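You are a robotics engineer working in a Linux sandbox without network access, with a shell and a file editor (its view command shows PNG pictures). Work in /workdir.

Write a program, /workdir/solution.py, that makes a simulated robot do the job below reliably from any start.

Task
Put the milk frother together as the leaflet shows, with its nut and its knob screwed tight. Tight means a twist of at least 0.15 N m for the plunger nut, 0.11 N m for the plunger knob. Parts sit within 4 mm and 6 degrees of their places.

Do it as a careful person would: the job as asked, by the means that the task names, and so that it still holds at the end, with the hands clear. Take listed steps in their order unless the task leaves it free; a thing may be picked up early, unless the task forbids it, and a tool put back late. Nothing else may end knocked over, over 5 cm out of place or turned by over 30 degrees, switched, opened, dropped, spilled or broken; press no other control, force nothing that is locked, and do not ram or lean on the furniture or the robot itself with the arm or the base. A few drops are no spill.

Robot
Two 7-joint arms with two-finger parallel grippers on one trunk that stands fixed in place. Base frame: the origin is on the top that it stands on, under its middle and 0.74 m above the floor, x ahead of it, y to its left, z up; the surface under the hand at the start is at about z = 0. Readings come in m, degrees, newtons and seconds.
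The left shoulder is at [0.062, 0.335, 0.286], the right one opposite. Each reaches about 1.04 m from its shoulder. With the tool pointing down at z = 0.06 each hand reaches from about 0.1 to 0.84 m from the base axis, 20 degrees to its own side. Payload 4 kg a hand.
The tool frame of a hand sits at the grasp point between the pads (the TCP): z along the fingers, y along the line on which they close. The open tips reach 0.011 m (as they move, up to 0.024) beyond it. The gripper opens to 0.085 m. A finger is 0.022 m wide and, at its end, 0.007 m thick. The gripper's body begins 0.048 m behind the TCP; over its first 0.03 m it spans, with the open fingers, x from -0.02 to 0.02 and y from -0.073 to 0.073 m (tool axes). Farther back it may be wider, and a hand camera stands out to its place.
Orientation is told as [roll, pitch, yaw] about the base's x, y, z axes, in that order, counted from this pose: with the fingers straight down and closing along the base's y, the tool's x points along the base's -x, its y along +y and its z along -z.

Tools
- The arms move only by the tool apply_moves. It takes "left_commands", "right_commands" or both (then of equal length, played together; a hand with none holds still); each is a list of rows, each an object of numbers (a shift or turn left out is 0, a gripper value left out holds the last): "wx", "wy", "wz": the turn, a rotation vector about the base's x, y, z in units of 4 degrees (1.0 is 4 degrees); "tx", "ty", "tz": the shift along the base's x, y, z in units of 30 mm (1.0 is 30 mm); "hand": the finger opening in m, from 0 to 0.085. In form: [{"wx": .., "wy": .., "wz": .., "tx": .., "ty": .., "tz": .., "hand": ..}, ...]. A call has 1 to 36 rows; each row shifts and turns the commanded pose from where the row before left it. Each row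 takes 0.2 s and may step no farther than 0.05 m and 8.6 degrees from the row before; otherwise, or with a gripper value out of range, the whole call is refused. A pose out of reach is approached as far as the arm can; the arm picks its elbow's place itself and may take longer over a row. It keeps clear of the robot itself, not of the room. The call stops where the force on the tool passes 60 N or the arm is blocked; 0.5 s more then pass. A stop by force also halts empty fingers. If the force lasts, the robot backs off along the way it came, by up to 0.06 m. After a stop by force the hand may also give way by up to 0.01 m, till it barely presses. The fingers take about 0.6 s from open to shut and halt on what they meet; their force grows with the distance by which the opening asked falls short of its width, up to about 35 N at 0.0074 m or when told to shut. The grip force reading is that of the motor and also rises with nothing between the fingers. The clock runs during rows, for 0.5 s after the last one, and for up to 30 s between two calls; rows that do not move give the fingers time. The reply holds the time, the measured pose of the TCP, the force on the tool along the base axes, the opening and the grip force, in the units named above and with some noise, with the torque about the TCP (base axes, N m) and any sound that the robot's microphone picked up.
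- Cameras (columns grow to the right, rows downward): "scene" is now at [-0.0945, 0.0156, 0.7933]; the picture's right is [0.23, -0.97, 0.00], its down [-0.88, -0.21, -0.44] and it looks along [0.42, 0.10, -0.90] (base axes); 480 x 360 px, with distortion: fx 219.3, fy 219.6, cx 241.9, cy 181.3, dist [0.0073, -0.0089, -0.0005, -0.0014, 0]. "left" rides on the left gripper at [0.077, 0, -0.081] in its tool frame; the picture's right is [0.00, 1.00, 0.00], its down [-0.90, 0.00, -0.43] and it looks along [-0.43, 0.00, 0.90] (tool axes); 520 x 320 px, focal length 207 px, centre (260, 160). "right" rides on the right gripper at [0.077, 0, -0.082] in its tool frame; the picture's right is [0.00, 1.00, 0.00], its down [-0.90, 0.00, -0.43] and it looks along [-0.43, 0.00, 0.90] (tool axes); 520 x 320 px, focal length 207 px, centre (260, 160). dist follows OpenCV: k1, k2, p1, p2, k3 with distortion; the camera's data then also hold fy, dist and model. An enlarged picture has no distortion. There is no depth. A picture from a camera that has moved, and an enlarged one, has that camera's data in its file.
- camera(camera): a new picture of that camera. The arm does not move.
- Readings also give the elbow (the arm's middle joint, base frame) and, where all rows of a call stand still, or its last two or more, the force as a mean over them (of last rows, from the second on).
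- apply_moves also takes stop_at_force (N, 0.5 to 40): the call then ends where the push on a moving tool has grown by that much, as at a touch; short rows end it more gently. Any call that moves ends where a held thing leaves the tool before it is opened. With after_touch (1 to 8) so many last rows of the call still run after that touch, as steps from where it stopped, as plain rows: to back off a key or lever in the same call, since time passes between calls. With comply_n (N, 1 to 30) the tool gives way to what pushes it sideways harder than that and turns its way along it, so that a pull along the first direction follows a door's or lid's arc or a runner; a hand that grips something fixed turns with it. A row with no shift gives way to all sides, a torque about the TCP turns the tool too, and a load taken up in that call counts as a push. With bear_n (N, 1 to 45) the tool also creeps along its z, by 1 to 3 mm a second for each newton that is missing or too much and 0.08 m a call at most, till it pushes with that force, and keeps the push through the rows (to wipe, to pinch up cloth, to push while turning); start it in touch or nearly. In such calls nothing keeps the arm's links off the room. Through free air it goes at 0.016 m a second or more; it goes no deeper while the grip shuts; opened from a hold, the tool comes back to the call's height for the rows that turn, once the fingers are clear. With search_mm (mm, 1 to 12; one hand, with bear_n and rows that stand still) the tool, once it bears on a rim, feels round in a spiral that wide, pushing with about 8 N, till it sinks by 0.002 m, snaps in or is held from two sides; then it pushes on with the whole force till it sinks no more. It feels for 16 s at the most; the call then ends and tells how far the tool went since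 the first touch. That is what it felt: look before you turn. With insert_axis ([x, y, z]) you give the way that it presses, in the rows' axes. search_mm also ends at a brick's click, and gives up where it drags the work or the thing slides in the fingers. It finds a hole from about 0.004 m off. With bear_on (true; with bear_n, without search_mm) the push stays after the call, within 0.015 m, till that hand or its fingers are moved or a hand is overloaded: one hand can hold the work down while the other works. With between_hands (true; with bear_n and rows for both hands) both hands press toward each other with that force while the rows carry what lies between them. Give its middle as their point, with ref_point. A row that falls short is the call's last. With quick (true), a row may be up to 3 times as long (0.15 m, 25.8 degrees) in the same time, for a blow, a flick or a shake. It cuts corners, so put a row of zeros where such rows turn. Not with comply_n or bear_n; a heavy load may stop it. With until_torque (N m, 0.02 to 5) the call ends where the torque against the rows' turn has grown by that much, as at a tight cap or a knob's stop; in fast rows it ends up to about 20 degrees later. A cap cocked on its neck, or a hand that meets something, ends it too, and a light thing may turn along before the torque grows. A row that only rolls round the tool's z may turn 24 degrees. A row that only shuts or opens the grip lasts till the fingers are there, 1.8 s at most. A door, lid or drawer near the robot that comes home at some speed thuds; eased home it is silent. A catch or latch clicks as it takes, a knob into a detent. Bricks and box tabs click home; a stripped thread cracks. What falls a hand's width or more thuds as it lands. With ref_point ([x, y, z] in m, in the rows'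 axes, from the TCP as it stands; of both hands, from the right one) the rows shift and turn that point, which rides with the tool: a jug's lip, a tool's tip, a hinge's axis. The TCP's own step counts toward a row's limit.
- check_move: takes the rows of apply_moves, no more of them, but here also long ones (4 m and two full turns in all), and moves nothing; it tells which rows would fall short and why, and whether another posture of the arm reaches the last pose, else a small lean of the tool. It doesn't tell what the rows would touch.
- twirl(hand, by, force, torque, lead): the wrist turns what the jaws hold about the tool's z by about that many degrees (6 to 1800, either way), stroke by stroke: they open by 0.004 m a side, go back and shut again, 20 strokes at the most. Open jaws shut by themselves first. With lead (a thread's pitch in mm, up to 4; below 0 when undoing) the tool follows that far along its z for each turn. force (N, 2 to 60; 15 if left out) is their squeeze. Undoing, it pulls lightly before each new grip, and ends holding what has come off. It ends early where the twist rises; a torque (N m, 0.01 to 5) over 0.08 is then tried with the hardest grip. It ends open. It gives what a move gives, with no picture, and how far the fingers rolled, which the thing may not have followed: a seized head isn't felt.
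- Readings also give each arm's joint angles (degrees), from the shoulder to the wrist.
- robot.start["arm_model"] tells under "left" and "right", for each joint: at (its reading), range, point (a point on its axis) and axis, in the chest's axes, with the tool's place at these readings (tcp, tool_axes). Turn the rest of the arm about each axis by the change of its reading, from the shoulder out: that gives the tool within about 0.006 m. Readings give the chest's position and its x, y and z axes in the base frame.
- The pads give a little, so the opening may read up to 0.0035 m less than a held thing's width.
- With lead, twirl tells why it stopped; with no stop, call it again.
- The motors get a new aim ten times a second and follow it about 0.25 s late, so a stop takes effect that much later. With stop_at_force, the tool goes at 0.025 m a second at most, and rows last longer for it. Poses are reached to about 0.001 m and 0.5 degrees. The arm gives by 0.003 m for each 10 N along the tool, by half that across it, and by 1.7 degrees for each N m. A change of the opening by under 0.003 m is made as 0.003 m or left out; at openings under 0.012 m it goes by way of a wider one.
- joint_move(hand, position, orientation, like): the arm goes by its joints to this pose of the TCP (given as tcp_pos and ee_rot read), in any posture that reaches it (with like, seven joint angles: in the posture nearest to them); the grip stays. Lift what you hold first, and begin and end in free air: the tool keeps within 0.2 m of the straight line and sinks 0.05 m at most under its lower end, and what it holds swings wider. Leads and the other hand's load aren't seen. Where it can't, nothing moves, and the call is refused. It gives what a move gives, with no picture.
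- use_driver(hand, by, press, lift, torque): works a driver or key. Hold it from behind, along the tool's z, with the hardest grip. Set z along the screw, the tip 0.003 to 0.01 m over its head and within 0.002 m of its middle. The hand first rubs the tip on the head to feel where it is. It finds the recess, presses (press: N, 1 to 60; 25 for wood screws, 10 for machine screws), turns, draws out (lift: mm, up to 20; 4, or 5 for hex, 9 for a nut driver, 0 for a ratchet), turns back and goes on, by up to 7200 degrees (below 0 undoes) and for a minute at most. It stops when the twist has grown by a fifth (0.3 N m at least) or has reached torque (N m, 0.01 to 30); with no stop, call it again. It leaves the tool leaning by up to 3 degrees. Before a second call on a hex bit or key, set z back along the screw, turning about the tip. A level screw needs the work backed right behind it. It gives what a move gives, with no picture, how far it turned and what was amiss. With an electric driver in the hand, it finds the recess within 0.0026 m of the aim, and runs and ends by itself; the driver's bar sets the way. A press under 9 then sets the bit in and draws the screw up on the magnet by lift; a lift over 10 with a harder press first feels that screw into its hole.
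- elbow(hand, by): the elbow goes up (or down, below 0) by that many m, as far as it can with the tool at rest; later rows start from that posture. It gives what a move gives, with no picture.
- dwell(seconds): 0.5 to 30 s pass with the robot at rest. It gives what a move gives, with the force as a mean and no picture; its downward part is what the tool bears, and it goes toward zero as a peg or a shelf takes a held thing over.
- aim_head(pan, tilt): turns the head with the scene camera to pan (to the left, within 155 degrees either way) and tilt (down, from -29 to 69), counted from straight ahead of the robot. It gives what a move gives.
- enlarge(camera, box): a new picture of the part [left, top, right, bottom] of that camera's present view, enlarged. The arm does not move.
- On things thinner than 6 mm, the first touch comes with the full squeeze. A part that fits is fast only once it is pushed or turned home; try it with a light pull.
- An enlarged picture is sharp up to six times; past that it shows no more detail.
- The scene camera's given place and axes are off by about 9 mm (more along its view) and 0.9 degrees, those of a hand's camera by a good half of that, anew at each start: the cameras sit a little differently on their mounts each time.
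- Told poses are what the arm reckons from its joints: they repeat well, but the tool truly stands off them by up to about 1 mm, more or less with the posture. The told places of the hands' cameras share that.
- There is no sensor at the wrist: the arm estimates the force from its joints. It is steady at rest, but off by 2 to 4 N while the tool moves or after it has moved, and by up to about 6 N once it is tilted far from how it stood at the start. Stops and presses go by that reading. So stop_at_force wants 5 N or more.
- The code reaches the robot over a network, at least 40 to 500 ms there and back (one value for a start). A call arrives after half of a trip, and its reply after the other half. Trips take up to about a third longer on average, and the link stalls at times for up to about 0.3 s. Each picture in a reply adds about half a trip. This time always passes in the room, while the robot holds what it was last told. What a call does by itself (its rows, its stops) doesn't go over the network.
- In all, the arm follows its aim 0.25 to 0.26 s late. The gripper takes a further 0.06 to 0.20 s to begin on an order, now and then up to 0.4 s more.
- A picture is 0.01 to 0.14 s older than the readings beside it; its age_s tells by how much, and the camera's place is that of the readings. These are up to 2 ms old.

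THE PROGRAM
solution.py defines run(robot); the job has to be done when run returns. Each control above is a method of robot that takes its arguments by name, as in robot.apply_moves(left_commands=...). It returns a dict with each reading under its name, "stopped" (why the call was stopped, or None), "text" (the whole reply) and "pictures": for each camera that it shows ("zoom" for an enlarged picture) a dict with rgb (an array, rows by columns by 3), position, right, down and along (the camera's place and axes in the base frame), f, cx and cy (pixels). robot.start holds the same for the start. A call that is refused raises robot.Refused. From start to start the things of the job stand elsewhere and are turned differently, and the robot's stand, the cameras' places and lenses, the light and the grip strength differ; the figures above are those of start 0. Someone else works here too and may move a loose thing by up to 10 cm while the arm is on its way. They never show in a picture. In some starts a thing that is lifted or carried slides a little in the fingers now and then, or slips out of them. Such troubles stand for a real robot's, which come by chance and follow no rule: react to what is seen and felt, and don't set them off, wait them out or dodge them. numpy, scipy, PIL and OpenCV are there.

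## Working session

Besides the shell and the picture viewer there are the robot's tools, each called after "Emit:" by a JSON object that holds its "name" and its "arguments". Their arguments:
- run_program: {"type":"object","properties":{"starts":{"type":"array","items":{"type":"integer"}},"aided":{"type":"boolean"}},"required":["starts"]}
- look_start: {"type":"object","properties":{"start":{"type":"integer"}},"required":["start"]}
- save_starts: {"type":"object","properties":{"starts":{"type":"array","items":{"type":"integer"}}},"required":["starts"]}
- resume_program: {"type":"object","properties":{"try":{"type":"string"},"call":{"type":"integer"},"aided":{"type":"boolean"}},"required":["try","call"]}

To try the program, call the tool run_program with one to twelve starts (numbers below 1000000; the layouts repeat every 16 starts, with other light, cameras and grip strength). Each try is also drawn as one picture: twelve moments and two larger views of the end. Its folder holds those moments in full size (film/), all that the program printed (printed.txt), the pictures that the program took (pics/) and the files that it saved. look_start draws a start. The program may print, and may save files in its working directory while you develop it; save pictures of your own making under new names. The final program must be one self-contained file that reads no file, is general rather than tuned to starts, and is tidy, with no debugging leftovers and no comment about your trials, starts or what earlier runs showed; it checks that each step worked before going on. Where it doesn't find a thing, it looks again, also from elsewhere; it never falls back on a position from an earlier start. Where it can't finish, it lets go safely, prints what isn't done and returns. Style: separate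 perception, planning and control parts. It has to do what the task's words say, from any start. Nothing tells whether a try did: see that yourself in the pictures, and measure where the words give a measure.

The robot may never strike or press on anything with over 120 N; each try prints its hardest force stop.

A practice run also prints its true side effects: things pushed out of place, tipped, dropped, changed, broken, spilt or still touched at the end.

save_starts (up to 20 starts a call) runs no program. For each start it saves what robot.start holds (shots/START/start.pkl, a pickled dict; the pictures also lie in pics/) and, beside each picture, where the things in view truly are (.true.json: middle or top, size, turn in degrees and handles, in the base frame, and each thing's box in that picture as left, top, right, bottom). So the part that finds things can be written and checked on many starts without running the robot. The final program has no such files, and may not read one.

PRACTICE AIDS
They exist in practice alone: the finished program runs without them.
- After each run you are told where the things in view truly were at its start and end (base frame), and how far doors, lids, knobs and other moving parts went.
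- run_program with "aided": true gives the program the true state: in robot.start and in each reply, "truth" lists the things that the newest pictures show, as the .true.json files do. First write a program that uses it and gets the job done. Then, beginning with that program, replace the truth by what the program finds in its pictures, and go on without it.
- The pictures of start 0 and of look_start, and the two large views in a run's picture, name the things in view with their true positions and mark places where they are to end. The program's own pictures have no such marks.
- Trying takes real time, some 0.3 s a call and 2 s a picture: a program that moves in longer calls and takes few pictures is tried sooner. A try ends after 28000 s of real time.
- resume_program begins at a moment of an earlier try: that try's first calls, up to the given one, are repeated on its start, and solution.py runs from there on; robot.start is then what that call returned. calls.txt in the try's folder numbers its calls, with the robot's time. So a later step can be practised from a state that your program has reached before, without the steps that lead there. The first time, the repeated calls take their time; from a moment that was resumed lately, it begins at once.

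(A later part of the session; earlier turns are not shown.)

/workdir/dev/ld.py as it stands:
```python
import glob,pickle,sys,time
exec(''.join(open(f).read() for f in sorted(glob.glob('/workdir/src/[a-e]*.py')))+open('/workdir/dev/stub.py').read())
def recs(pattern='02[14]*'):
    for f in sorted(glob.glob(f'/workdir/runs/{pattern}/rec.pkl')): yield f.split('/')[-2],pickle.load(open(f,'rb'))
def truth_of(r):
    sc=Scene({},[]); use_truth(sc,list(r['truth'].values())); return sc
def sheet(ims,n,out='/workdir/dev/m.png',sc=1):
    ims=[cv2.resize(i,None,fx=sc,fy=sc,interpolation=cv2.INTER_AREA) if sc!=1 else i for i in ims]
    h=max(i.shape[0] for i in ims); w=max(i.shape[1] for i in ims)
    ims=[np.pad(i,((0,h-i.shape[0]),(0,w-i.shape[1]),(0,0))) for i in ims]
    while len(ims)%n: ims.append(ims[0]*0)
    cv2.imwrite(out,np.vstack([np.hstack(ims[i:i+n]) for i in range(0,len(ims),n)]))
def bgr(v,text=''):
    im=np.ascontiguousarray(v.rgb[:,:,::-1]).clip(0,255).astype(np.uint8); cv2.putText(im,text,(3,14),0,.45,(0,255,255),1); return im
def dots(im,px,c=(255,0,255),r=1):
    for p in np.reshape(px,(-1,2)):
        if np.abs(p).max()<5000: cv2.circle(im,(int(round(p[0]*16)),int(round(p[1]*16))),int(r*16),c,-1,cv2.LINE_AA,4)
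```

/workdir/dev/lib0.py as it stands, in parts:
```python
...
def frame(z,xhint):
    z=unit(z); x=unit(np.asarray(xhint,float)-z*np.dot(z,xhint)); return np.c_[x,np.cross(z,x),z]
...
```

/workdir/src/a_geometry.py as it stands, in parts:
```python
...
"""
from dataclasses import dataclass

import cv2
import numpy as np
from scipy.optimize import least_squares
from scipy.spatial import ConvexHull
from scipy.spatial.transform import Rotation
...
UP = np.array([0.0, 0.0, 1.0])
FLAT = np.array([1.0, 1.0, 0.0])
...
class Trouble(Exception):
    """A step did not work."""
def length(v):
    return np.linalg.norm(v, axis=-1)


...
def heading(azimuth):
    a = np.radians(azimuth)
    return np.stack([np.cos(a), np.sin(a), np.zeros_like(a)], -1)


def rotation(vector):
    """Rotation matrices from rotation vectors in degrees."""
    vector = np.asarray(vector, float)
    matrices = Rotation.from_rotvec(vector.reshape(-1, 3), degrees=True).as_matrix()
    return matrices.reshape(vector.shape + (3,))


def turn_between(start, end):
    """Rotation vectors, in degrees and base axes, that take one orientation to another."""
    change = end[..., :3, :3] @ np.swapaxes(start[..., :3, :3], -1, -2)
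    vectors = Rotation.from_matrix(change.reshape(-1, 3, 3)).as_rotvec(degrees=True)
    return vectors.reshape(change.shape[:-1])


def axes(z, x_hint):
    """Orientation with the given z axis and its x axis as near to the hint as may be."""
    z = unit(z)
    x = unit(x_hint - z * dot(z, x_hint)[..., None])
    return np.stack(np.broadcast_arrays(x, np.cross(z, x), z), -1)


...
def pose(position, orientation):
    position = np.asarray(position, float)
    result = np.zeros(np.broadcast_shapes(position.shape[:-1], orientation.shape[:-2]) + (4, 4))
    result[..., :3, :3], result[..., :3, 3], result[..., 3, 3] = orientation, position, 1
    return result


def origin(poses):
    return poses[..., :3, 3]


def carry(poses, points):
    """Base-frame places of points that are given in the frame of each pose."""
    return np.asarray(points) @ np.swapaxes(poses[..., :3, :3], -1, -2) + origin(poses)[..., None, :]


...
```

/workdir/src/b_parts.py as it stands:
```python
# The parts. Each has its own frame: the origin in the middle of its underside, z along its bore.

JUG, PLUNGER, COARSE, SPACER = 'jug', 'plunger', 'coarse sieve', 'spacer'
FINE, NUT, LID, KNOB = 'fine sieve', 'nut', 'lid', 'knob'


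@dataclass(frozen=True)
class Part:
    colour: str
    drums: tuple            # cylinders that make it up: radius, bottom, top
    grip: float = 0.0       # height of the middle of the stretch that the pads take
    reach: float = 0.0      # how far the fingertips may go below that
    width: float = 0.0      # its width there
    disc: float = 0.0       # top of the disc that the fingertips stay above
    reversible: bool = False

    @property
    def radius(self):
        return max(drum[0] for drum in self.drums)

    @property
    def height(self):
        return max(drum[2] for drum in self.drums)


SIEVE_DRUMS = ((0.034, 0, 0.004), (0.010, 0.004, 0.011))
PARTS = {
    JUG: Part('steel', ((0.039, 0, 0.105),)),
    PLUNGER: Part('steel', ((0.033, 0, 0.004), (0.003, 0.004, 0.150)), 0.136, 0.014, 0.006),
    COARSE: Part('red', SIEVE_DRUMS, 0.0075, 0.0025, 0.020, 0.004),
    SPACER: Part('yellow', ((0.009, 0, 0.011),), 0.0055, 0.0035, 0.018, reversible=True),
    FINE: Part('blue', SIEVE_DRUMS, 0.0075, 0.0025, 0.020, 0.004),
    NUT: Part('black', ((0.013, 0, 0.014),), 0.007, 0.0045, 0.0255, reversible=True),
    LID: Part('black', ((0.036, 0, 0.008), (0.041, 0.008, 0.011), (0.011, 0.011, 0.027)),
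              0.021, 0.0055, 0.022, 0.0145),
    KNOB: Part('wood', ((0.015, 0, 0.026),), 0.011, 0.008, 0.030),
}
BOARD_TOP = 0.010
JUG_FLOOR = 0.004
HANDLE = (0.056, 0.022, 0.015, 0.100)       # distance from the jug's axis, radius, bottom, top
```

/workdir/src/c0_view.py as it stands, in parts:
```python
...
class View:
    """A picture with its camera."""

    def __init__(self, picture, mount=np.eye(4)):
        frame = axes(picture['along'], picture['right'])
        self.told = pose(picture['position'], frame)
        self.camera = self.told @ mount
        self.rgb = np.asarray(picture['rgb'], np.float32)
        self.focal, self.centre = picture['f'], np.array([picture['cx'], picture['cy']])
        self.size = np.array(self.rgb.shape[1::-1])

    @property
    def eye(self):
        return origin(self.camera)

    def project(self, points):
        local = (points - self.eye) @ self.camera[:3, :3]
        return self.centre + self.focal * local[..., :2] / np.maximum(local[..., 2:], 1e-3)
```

View /workdir/dev/m.png

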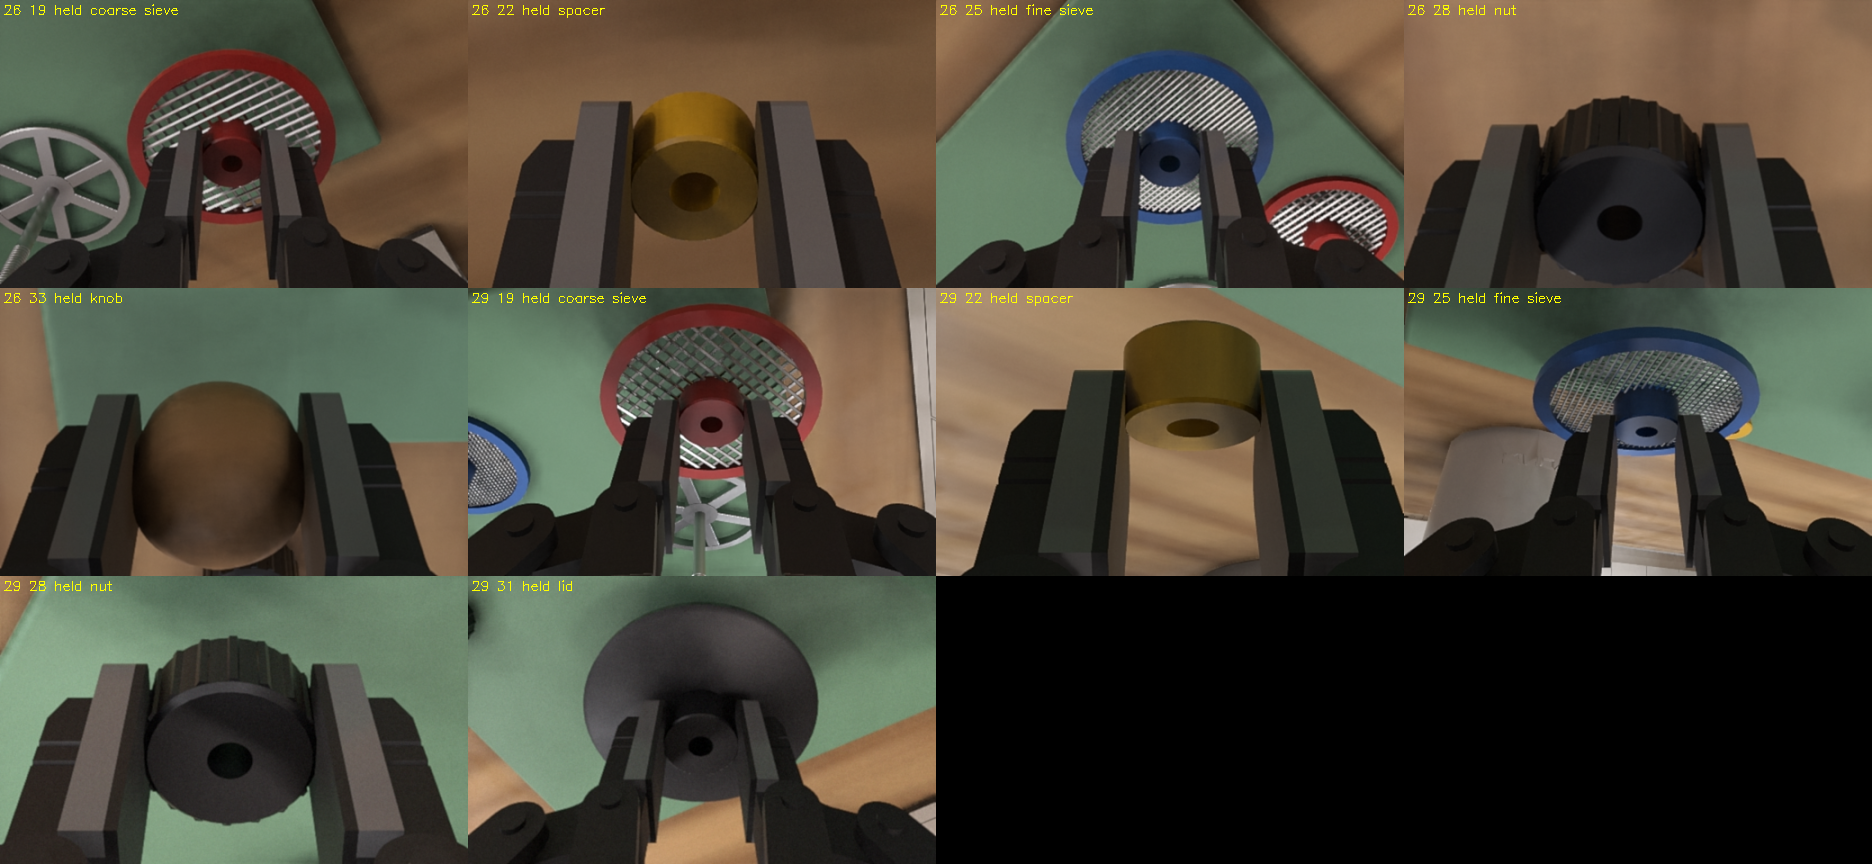

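View /workdir/dev/m2.png

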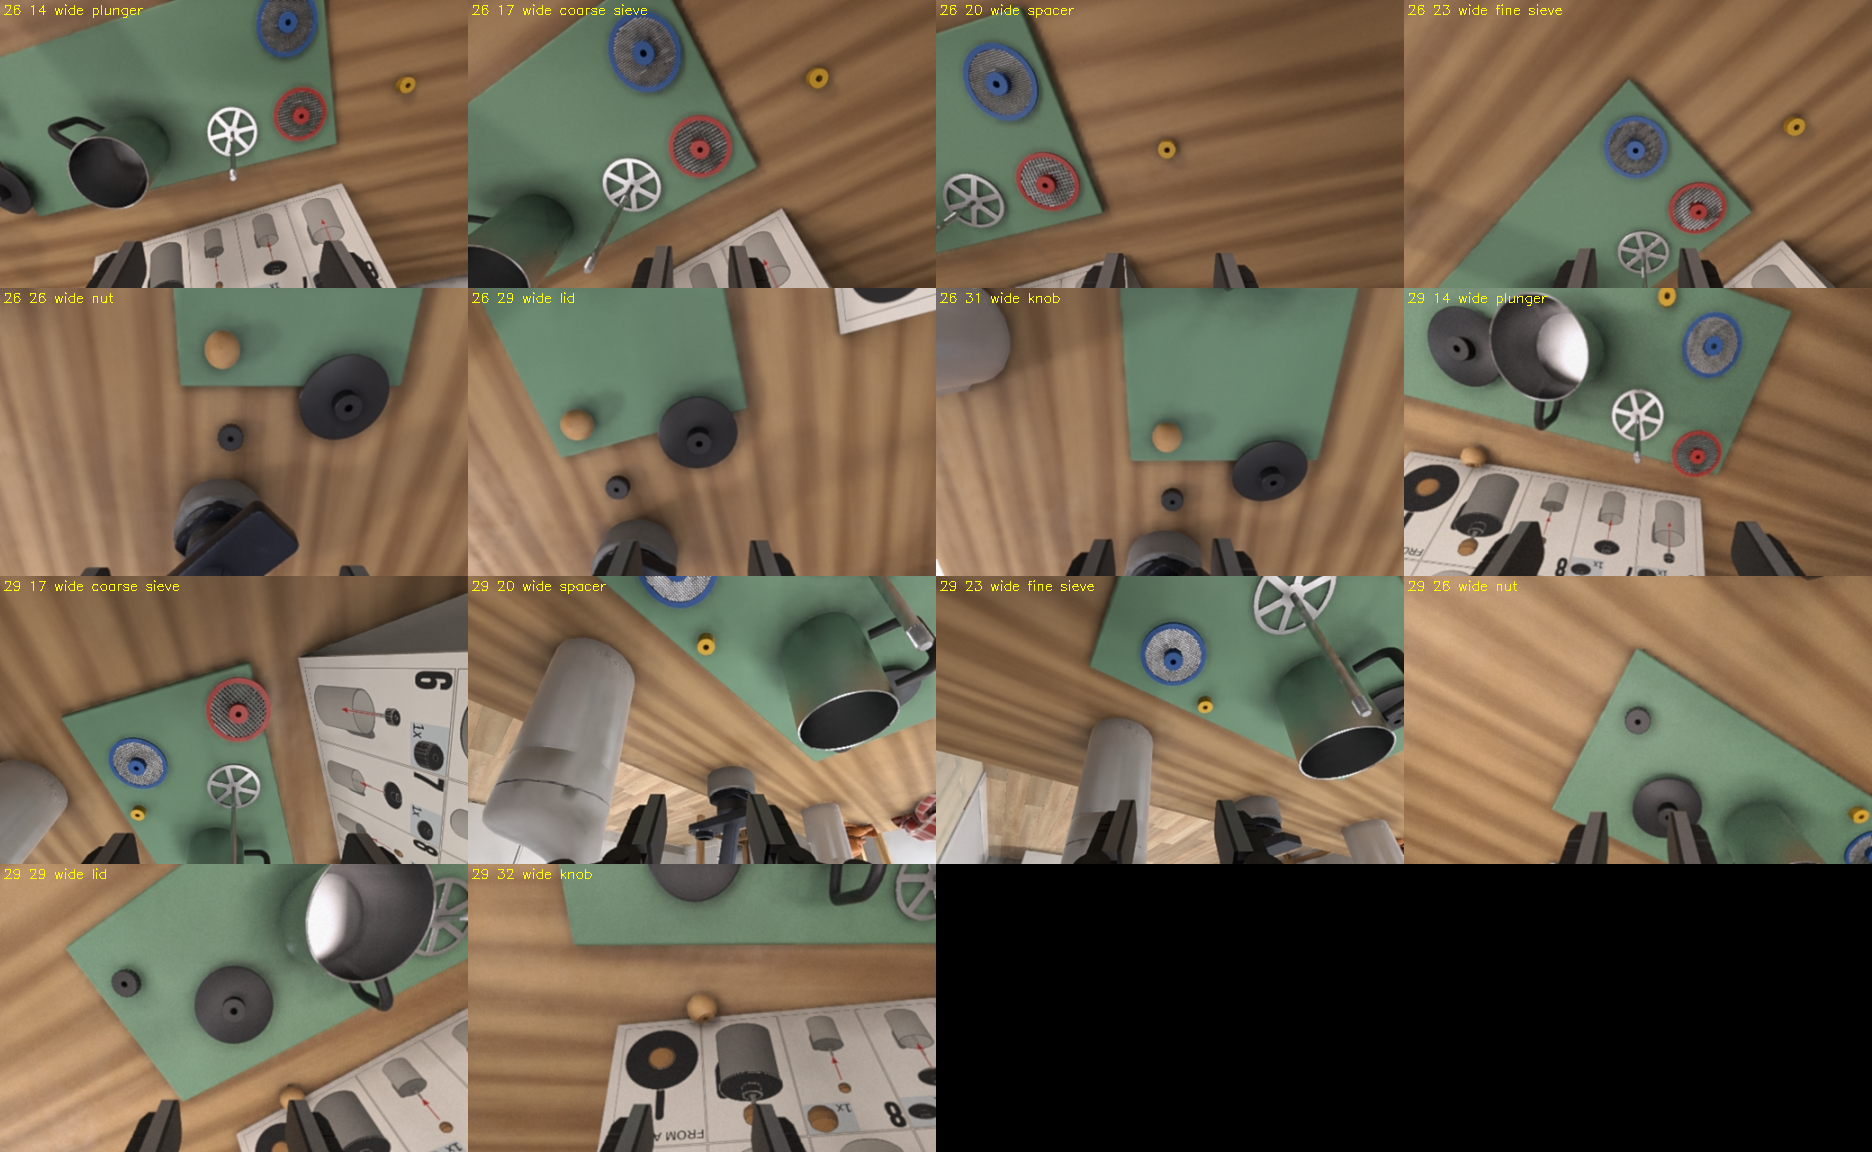

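View /workdir/dev/m3.png

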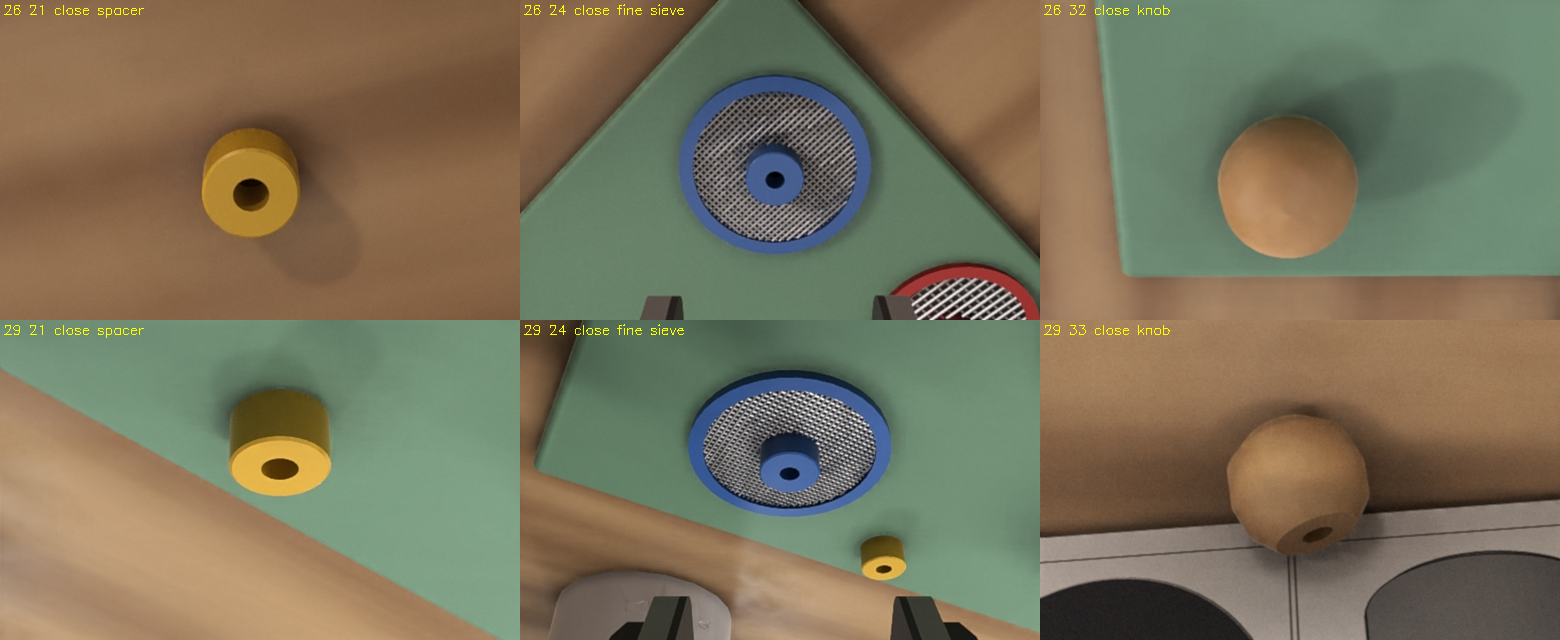

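```bash
cd /workdir; rm src/c0_view.py; cat > src/c1_find.py <<'E'
# ======================================================================================
# Perception
# ======================================================================================

# Colours, as the logarithms of red over green and of blue over green.
HUES = {'grey': (0.04, -0.01), 'green': (-0.19, -0.20), 'wood': (0.25, -0.33),
        'red': (0.62, -0.03), 'yellow': (0.28, -0.85), 'blue': (-0.25, 0.36)}
CELL = 0.002                # of the maps that show the table from above


class View:
    """A picture with its camera."""

    def __init__(self, picture, mount=np.eye(4)):
        self.told = pose(picture['position'], axes(picture['along'], picture['right']))
        self.camera = self.told @ mount
        self.rgb = np.asarray(picture['rgb'], np.float32)
        self.focal, self.centre = picture['f'], np.array([picture['cx'], picture['cy']])
        self.size = np.array(self.rgb.shape[1::-1])
        self.blurs = {}

    @property
    def eye(self):
        return origin(self.camera)

    def project(self, points):
        local = (points - self.eye) @ self.camera[:3, :3]
        return self.centre + self.focal * local[..., :2] / np.maximum(local[..., 2:], 1e-3)

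    def shows(self, points):
        pixels = self.project(points)
        return ((pixels > 1) & (pixels < self.size - 2)).all(-1)

    def sample(self, image, points, outside=cv2.BORDER_CONSTANT):
        """The values of an image of this view at points in space."""
        pixels = self.project(points).reshape(-1, 2).astype(np.float32)
        padded = np.resize(pixels, (len(pixels) // 1024 + 1, 1024, 2))
        values = cv2.remap(image, padded, None, cv2.INTER_LINEAR, borderMode=outside)
        return values.reshape(-1, *image.shape[2:])[:len(pixels)].reshape(points.shape[:-1] + image.shape[2:])

    def blurred(self, width):
        width = max(0.8, round(float(width) * 2) / 2)
        if width not in self.blurs:
            self.blurs[width] = cv2.GaussianBlur(self.rgb, (0, 0), width)
        return self.blurs[width]

    def slide(self, point, height):
        """The point at that height which is seen in the same place."""
        return self.eye + (point - self.eye) * ((height - self.eye[2]) / (point[..., 2] - self.eye[2]))[..., None]

    @cached_property
    def kinds(self):
        """For each kind of surface, how much each pixel looks like it (0 to 1)."""
        logs = np.log(self.blurred(0.8) + 4)
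        hues, known = logs[..., ::2] - logs[..., 1:2], np.float32(list(HUES.values()))
        off = hues[::6, ::6].reshape(-1, 1, 2) - known[:3]
        cast = np.median(off[np.arange(len(off)), length(off).argmin(1)], 0)
        nearness = -np.sum((hues[..., None, :] - cast - known) ** 2, -1) / 0.02
        shares = np.exp(nearness - nearness.max(-1, keepdims=True))
        kinds = dict(zip(HUES, np.moveaxis(shares / shares.sum(-1, keepdims=True), -1, 0).copy()))
        kinds['ground'] = kinds['green'] + kinds['wood']
        light = logs.max(-1)
        usual = np.average(light, weights=kinds['ground'] + 1e-6)
        kinds['black'] = kinds['grey'] * np.clip((usual - light - 0.05) / 0.3, 0, 1)
        lines = cv2.morphologyEx(logs.min(-1), cv2.MORPH_TOPHAT, np.ones((9, 9), np.uint8))
        kinds['gleam'] = cv2.dilate(np.clip(lines / 0.25, 0, 1), np.ones((2, 2), np.uint8))
        return {kind: np.float32(image) for kind, image in kinds.items()}


def table_grid(middle, half_width, frame=np.eye(3)):
    steps = np.arange(-half_width, half_width, CELL)
    return middle * FLAT + steps[:, None, None] * frame[:, 0] + steps[None, :, None] * frame[:, 1]


def ring_mean(image, radius):
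    size = int(radius / CELL) + 2
    rows, columns = np.mgrid[-size:size + 1, -size:size + 1]
    ring = np.clip(1 - np.abs(np.hypot(rows, columns) - radius / CELL), 0, None)
    return cv2.filter2D(image, -1, np.float32(ring / ring.sum()), borderType=cv2.BORDER_CONSTANT)


def roundness(view, centres, radius):
    """How well the picture shows the outline of a ball at each of these places."""
    sight = axes(centres - view.eye, view.camera[:3, 0])
    outward = heading(np.arange(0, 360, 18)) @ np.swapaxes(sight, -1, -2)
    inner, outer = (view.sample(view.blurred(0.8), centres[..., None, :] + (radius + step) * outward,
                                cv2.BORDER_REPLICATE) for step in (-0.0013, 0.0013))
    contrast = length(outer - inner) / (inner.mean(-1) + 20)
    return np.sort(contrast / (contrast + 0.08), -1)[..., 2:14].mean(-1)


def sightings(view, name, grid):
    """Where on the table a part may be, as (score, the middle of the part), best first."""
    part, scores = PARTS[name], np.ones(grid.shape[:2], np.float32)
    for kind, radius, height, wanted in part.rings:
        seen = view.sample(view.kinds[kind], grid + (height + BOARD_TOP / 2) * UP)
        share = np.clip(ring_mean(seen, radius), 0, 1)
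        scores *= share if wanted else 1 - share
    middles = grid + (part.middle + BOARD_TOP / 2) * UP
    if name == KNOB:
        scores[scores < 0.4] = 0
        scores[scores > 0] *= roundness(view, middles[scores > 0], part.radius)
    peaks = np.argwhere((scores == cv2.dilate(scores, np.ones((15, 15), np.uint8))) & (scores > 0.03))
    found = [(float(scores[row, column]), middles[row, column]) for row, column in peaks]
    return sorted(found, key=lambda sighting: -sighting[0])[:8]


class Board:
    """The green board: x along it, y towards the back of the table."""

    def __init__(self, view):
        grid = table_grid(np.array([0.35, 0.0, 0.0]), 0.7) + BOARD_TOP * UP
        green = cv2.morphologyEx(np.uint8(view.sample(view.kinds['green'], grid) > 0.5),
                                 cv2.MORPH_OPEN, np.ones((9, 9), np.uint8))
        count, labels, stats, _ = cv2.connectedComponentsWithStats(cv2.dilate(green, np.ones((21, 21), np.uint8)))
        if count < 2:
            raise Trouble('the board is not in view')
        points = grid[(labels == 1 + stats[1:, cv2.CC_STAT_AREA].argmax()) & (green > 0)] * FLAT
        frames = rotation(np.arange(-180, 0, 0.5)[:, None] * UP)
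        low, high = np.percentile(points[::5] @ frames, (0.3, 99.7), axis=1)
        spans = (high - low)[:, :2]
        best = np.argmin(spans.prod(-1) + (spans[:, 0] < spans[:, 1]))
        self.place = pose(frames[best] @ (low + high)[best] / 2, frames[best])
        self.half_size = spans[best] / 2

    def corners(self, margin):
        return carry(self.place, [(*(self.half_size + margin) * signs, 0)
                                  for signs in ((1, 1), (1, -1), (-1, -1), (-1, 1))])


class Backdrop:
    """Where the free table ends behind the board: at the leaflet's foot, or else at the wall."""

    HALF_WIDTH = 0.6

    def __init__(self, view, board, robot_balls):
        self.place = board.place
        grid = table_grid(origin(board.place), self.HALF_WIDTH, board.place[:3, :3])
        covered = 1 - view.kinds['ground']
        for ball in robot_balls:
            radius = view.focal * (ball[3] + 0.02) / max((ball[:3] - view.eye) @ view.camera[:3, 2], 0.1)
            cv2.circle(covered, view.project(ball[:3]).astype(int).tolist(), int(1.2 * radius), 0, -1)
        covered = np.uint8(view.sample(covered, grid) > 0.5)
        covered = cv2.morphologyEx(covered, cv2.MORPH_CLOSE, np.ones((3, 3), np.uint8))
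        covered = cv2.morphologyEx(covered, cv2.MORPH_OPEN, np.ones((51, 21), np.uint8))
        behind = np.arange(covered.shape[1]) * CELL - self.HALF_WIDTH
        feet = np.where(covered & (behind > board.half_size[1]), behind, self.HALF_WIDTH).min(1)
        self.feet = cv2.erode(feet[None], np.ones((1, 41), np.uint8))[0]

    def depth(self, points):
        """How far points are behind that line."""
        local = (points[..., :3] - origin(self.place)) @ self.place[:3, :2]
        return local[..., 1] - np.interp((local[..., 0] + self.HALF_WIDTH) / CELL,
                                         np.arange(len(self.feet)), self.feet)


E
python - <<'E'
p='/workdir/src/a_geometry.py'; s=open(p).read()
s=s.replace("from dataclasses import dataclass\n","from dataclasses import dataclass\nfrom functools import cached_property\n").replace("from scipy.optimize import least_squares\n","")
open(p,'w').write(s)
open('/workdir/src/b_parts.py','w').write('''# The parts. Each has its own frame: the origin in the middle of its underside, z along its bore.

JUG, PLUNGER, COARSE, SPACER = 'jug', 'plunger', 'coarse sieve', 'spacer'
FINE, NUT, LID, KNOB = 'fine sieve', 'nut', 'lid', 'knob'


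@dataclass(frozen=True)
class Part:
    drums: tuple            # cylinders that hold it: radius, bottom, top
    rings: tuple            # what tells it from afar: kind of surface, radius, height, whether it is there
    middle: float           # the height at which those rings place it
    profile: tuple          # its outline from the bottom up: radius, height
    marks: tuple            # circles on its faces: radius, height, which way the face looks
    grip: float = 0.0       # height of the middle of the stretch that the pads take
    reach: float = 0.0      # how far the fingertips may go below that
    width: float = 0.0      # its width there
    disc: float = 0.0       # top of the disc that the fingertips stay above
    reversible: bool = False

    @property
    def radius(self):
        return max(drum[0] for drum in self.drums)

    @property
    def height(self):
        return max(drum[2] for drum in self.drums)


def sieve(colour):
    return Part(drums=((0.034, 0, 0.004), (0.010, 0.004, 0.011)),
                rings=((colour, 0.031, 0.004, True), (colour, 0.006, 0.010, True), (colour, 0.042, 0, False)),
                middle=0.004, profile=((0.034, 0), (0.034, 0.004), (0.010, 0.004), (0.010, 0.011)),
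                marks=((0.029, 0.004, 1), (0.0033, 0.011, 1)), grip=0.0075, reach=0.0025, width=0.020, disc=0.004)


def collar(colour, radius, height, reach):
    return Part(drums=((radius, 0, height),),
                rings=((colour, 0.6 * radius, height / 2, True), ('ground', radius + 0.009, height / 2, True)),
                middle=height / 2, profile=((radius, 0), (radius, height)),
                marks=((0.0033, 0, -1), (0.0033, height, 1)),
                grip=height / 2, reach=reach, width=2 * radius, reversible=True)


PARTS = {
    JUG: Part(drums=((0.039, 0, 0.105),),
              rings=(('grey', 0.018, 0.105, True), ('grey', 0.033, 0.105, True), ('gleam', 0.0385, 0.105, True),
                     ('gleam', 0.032, 0.105, False), ('ground', 0.046, 0.105, True)),
              middle=0.105, profile=(), marks=((0.039, 0.105, 1), (0.037, 0.105, 1))),
    PLUNGER: Part(drums=((0.033, 0, 0.004), (0.003, 0.004, 0.150)),
                  rings=(('grey', 0.031, 0.004, True), ('gleam', 0.031, 0.004, True), ('grey', 0.004, 0.004, True),
                         ('ground', 0.022, 0.004, True), ('ground', 0.039, 0.004, True)),
                  middle=0.004, profile=((0.033, 0), (0.033, 0.004)), marks=((0.029, 0.004, 1),),
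                  grip=0.136, reach=0.014, width=0.006),
    COARSE: sieve('red'),
    SPACER: collar('yellow', 0.009, 0.011, reach=0.0035),
    FINE: sieve('blue'),
    NUT: collar('black', 0.0128, 0.014, reach=0.0045),
    LID: Part(drums=((0.036, 0, 0.008), (0.041, 0.008, 0.011), (0.011, 0.011, 0.027)),
              rings=(('black', 0.012, 0.011, True), ('black', 0.024, 0.011, True), ('black', 0.034, 0.011, True),
                     ('gleam', 0.042, 0.011, False), ('ground', 0.048, 0.011, True)),
              middle=0.011, profile=((0.041, 0.008), (0.041, 0.011), (0.011, 0.0145), (0.011, 0.027)),
              marks=((0.0037, 0.027, 1),), grip=0.021, reach=0.0055, width=0.022, disc=0.0145),
    KNOB: Part(drums=((0.015, 0, 0.026),), rings=(('wood', 0.004, 0.011, True), ('wood', 0.010, 0.011, True)),
               middle=0.011,
               profile=((0.010, 0), (0.0138, 0.005), (0.015, 0.011), (0.0135, 0.0175), (0.0093, 0.0227), (0.0035, 0.0256)),
               marks=((0.0030, 0, -1),), grip=0.011, reach=0.008, width=0.030),
}
BOARD_TOP = 0.010
JUG_FLOOR = 0.004
HANDLE = (0.056, 0.022, 0.015, 0.100)       # distance from the jug's axis, radius, bottom, top


''')
E
cat > /tmp/t.py <<'E'
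exec(open('/workdir/dev/ld.py').read())
ims=[]
for name,rec in recs():
    sc=truth_of(rec[-1]); t=time.time()
    v=View(rec[0]['picture']); B=Board(v); tiles=[View(r['picture']) for r in rec[1:4]]
    D=Backdrop(v,B,np.array(MAST))
    grid=table_grid(origin(B.place),.5)
    print(name,'board',(origin(B.place)-origin(sc.board.place)).round(3),B.half_size.round(3),turn_between(B.place,sc.board.place)[2].round(1))
    off=None
    for n in PARTS:
        F=sorted([(s,p,t_) for t_ in tiles for s,p in sightings(t_,n,grid)],key=lambda x:-x[0])
        F=[f for f in F if D.depth(f[1])<.02 or n==JUG]
        if n not in sc.things: print('   ',n,'no truth',[(round(s,2),p.round(3)) for s,p,_ in F[:2]]); continue
        tp=origin(sc.things[n])+PARTS[n].middle*UP
        E=[(s,(t_.slide(p,tp[2])-tp)) for s,p,t_ in F]
        if n==JUG: off=min((e for s,e in E),key=length)
        good=[(s,e) for s,e in E if length(e-off)<.025]; bad=[(s,e) for s,e in E if length(e-off)>=.025]
        print('    %-13s'%n,'true %.2f'%good[0][0] if good else 'MISSED',((good[0][1]-off*(n!=JUG))*1e3).round()[:2] if good else '','false %.2f'%bad[0][0] if bad else '', ('!!!! '+str(bad[0][1].round(2))) if bad and (not good or bad[0][0]>.7*good[0][0]) else '')
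    im=bgr(v,name); dots(im,v.project(B.corners(0)),r=2)
    u=np.arange(len(D.feet))*CELL-.6; dots(im,v.project(carry(B.place,np.c_[u,D.feet,0*u]))[::4],(0,0,255)); ims.append(im)
sheet(ims,4)
E
python /tmp/t.py | awk '/board/{printf "\n%s\n",$0;next}{gsub(/  +/," ");printf "%s |",$0}'
```

```text
021_start16 board [ 0.003 -0.003  0.   ] [0.226 0.103] 0.0
 jug true 0.67 [ 0. -5.] false 0.11  | plunger true 0.11 [1. 0.] false 0.04  | coarse sieve true 0.82 [-0. -0.] false 0.12  | spacer true 1.00 [1. 2.]  | fine sieve true 1.00 [ 0. -1.]  | nut true 0.95 [3. 1.] false 0.59  | lid true 0.93 [1. 5.] false 0.40  | knob true 0.63 [4. 2.] false 0.51 !!!! [ 0.31 -0.05 0. ] |
021_start17 board [-0.002  0.01   0.   ] [0.228 0.105] 0.5
 jug true 0.63 [-3. 6.] false 0.09  | plunger true 0.53 [0. 4.] false 0.06  | coarse sieve true 1.00 [-0. 4.] false 0.11  | spacer true 0.98 [3. 3.]  | fine sieve true 1.00 [1. 6.] false 0.10  | nut true 0.98 [-4. 4.] false 0.58  | lid true 0.81 [-7. 4.] false 0.41  | knob true 0.58 [-6. 3.] false 0.79 !!!! [0.26 0.16 0. ] |
021_start25 board [-0.01  -0.009  0.   ] [0.227 0.103] 0.0
 jug true 0.50 [-11. -12.] false 0.12  | plunger true 0.12 [-1. -2.] false 0.05  | coarse sieve true 1.00 [-2. -4.] false 0.12  | spacer true 0.99 [-0. -1.]  | fine sieve true 0.64 [ 0. -3.] false 0.14  | nut true 0.71 [0. 1.] false 0.57 !!!! [0.23 0.13 0. ] | lid true 0.95 [-7. 2.] false 0.43  | knob true 0.77 [-1. -0.] false 0.57 !!!! [ 0.31 -0.18 0. ] |
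021_start29 board [-0.027  0.007  0.   ] [0.233 0.105] -0.5
 jug true 0.55 [-24. 6.] false 0.07  | plunger true 0.44 [-6. 5.] false 0.06  | coarse sieve true 0.99 [-6. 6.] false 0.09  | spacer true 0.99 [-6. 6.]  | fine sieve true 0.93 [-7. 5.] false 0.09  | nut true 0.97 [-3. -1.] false 0.59  | lid true 0.95 [-6. 1.] false 0.38  | knob true 0.74 [2. 2.] false 0.81 !!!! [ 0.04 -0.04 0. ] |
024_start18 board [0.015 0.017 0.   ] [0.225 0.104] -0.5
 jug true 0.54 [14. 13.] false 0.19  | plunger true 0.20 [0. 5.] false 0.05  | coarse sieve true 0.88 [-1. 3.] false 0.12  | spacer true 0.04 [-1. 16.]  | fine sieve true 0.58 [1. 5.] false 0.13  | nut true 0.99 [3. 6.] false 0.58  | lid true 0.91 [-0. 5.] false 0.45  | knob true 0.76 [-1. 1.] false 0.57 !!!! [-0.02 -0.01 0. ] |
024_start19 board [-0.007  0.021  0.   ] [0.23  0.104] -1.0
 jug true 0.64 [-5. 15.] false 0.12  | plunger true 0.39 [-3. 4.] false 0.06  | coarse sieve true 1.00 [-3. 4.] false 0.12  | spacer true 1.00 [0. 4.]  | fine sieve true 1.00 [-2. 1.] false 0.11  | nut true 0.99 [-1. 3.] false 0.58  | lid true 0.94 [-4. 4.] false 0.42  | knob true 0.78 [-2. 2.] false 0.63 !!!! [ 0.29 -0.03 0. ] |
024_start20 board [ 0.019 -0.006  0.   ] [0.233 0.108] -0.5
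 jug true 0.38 [23. -7.] false 0.20  | plunger true 0.09 [5. 3.] false 0.05  | coarse sieve true 1.00 [4. 7.] false 0.12  | spacer true 1.00 [-1. 7.]  | fine sieve true 0.95 [0. 9.] false 0.11  | nut true 0.98 [ 1. -8.] false 0.54  | lid true 0.94 [-3. -3.] false 0.45  | knob true 0.61 [-2. -8.] false 0.70 !!!! [ 0.26 -0.03 0. ] |
024_start21 board [-0.007  0.013  0.   ] [0.231 0.105] -0.5
 jug true 0.58 [-5. 14.] false 0.17  | plunger true 0.11 [ 1. -1.] false 0.05  | coarse sieve true 0.90 [-1. 0.] false 0.11  | spacer true 1.00 [-2. -4.]  | fine sieve true 1.00 [-2. 1.] false 0.12  | nut true 0.98 [ 1. -4.] false 0.61  | lid true 0.94 [-6. -2.] false 0.43  | knob true 0.82 [-2. -3.] false 0.59 !!!! [-0.15 0.06 0. ] |
024_start22 board [ 0.01  -0.005  0.   ] [0.223 0.102] 0.0
 jug true 0.52 [ 9. -4.] false 0.15  | plunger true 0.44 [-1. -4.] false 0.06  | coarse sieve true 0.99 [-2. -6.]  | spacer true 0.64 [ 5. -9.]  | fine sieve true 0.65 [ 2. -8.] false 0.11  | nut true 0.98 [2. 4.] false 0.60  | lid true 0.94 [-4. 2.] false 0.50  | knob true 0.67 [3. 4.] false 0.76 !!!! [0.28 0.12 0. ] |
024_start23 board [-0.022  0.003  0.   ] [0.227 0.105] 0.5
 jug true 0.28 [-19. 0.] false 0.08  | plunger true 0.55 [-1. 1.] false 0.06  | coarse sieve true 1.00 [-1. 2.] false 0.10  | spacer true 0.99 [-4. 3.]  | fine sieve true 0.75 [-1. 3.] false 0.11  | nut true 0.97 [-2. 0.] false 0.59  | lid true 0.92 [-7. -1.] false 0.41  | knob true 0.77 [-6. -1.] false 0.75 !!!! [0.28 0.05 0. ] |
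024_start24 board [-0.01   0.002  0.   ] [0.225 0.103] -0.5
 jug true 0.50 [-9. 1.] false 0.13  | plunger true 0.12 [-3. 1.] false 0.05  | coarse sieve true 1.00 [-6. 1.] false 0.12  | spacer true 0.89 [ 1. -0.]  | fine sieve true 1.00 [-5. -2.] false 0.10  | nut true 0.99 [ 6. -1.] false 0.52  | lid true 0.93 [-1. 3.] false 0.44  | knob true 0.59 [3. 3.] false 0.55 !!!! [-0.15 0.17 0. ] |
024_start26 board [0.006 0.001 0.   ] [0.224 0.103] 0.0
 jug true 0.71 [ 6. -1.] false 0.11  | plunger true 0.21 [-2. -1.] false 0.05  | coarse sieve true 0.88 [-4. -2.] false 0.10  | spacer true 1.00 [-6. -3.]  | fine sieve true 1.00 [-2. -4.] false 0.11  | nut true 0.98 [6. 5.] false 0.59  | lid true 0.92 [0. 8.] false 0.44  | knob true 0.79 [-6. -2.] false 0.62 !!!! [ 0.42 -0.08 0. ] |
024_start27 board [-0.016  0.01   0.   ] [0.224 0.102] -0.5
 jug true 0.69 [-15. 8.] false 0.21  | plunger true 0.53 [-2. -3.] false 0.05  | coarse sieve true 0.99 [-5. -4.]  | spacer true 0.99 [-5. -0.]  | fine sieve true 1.00 [-1. -5.] false 0.08  | nut true 0.98 [5. 2.] false 0.58  | lid true 0.85 [-3. 8.] false 0.49  | knob true 0.77 [3. 2.] false 0.72 !!!! [0.26 0.05 0. ] |
024_start28 board [0.001 0.001 0.   ] [0.226 0.104] 0.5
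 jug true 0.60 [ 2. -1.] false 0.12  | plunger true 0.08 [-0. -1.] false 0.05  | coarse sieve true 1.00 [-1. -1.] false 0.12  | spacer true 0.98 [-1. 1.]  | fine sieve true 0.61 [ 1. -1.]  | nut true 0.99 [3. 2.] false 0.57  | lid true 0.96 [-4. 2.] false 0.41  | knob true 0.59 [-1. 2.] false 0.58 !!!! [0.24 0.03 0. ] |
024_start29 board [-0.027  0.007  0.   ] [0.233 0.105] -0.5
 jug true 0.55 [-24. 6.] false 0.07  | plunger true 0.44 [-6. 5.] false 0.06  | coarse sieve true 0.99 [-8. 7.] false 0.09  | spacer true 0.99 [-7. 3.]  | fine sieve true 0.93 [-6. 5.] false 0.09  | nut true 0.97 [-2. -1.] false 0.59  | lid true 0.95 [-7. 2.] false 0.38  | knob true 0.74 [2. 2.] false 0.81 !!!! [ 0.04 -0.04 0. ] |
024_start31 board [ 0.004 -0.012  0.   ] [0.227 0.103] 1.0
 jug true 0.54 [ 6. -13.] false 0.16  | plunger true 0.10 [ 1. -1.] false 0.05  | coarse sieve true 1.00 [-0. -3.] false 0.12  | spacer true 0.99 [0. 1.]  | fine sieve true 0.60 [ 3. -2.]  | nut true 0.98 [-1. 2.] false 0.59  | lid true 0.94 [-4. 5.] false 0.41  | knob true 0.76 [0. 1.] false 0.66 !!!! [ 0.06 -0.14 0. ] |
```

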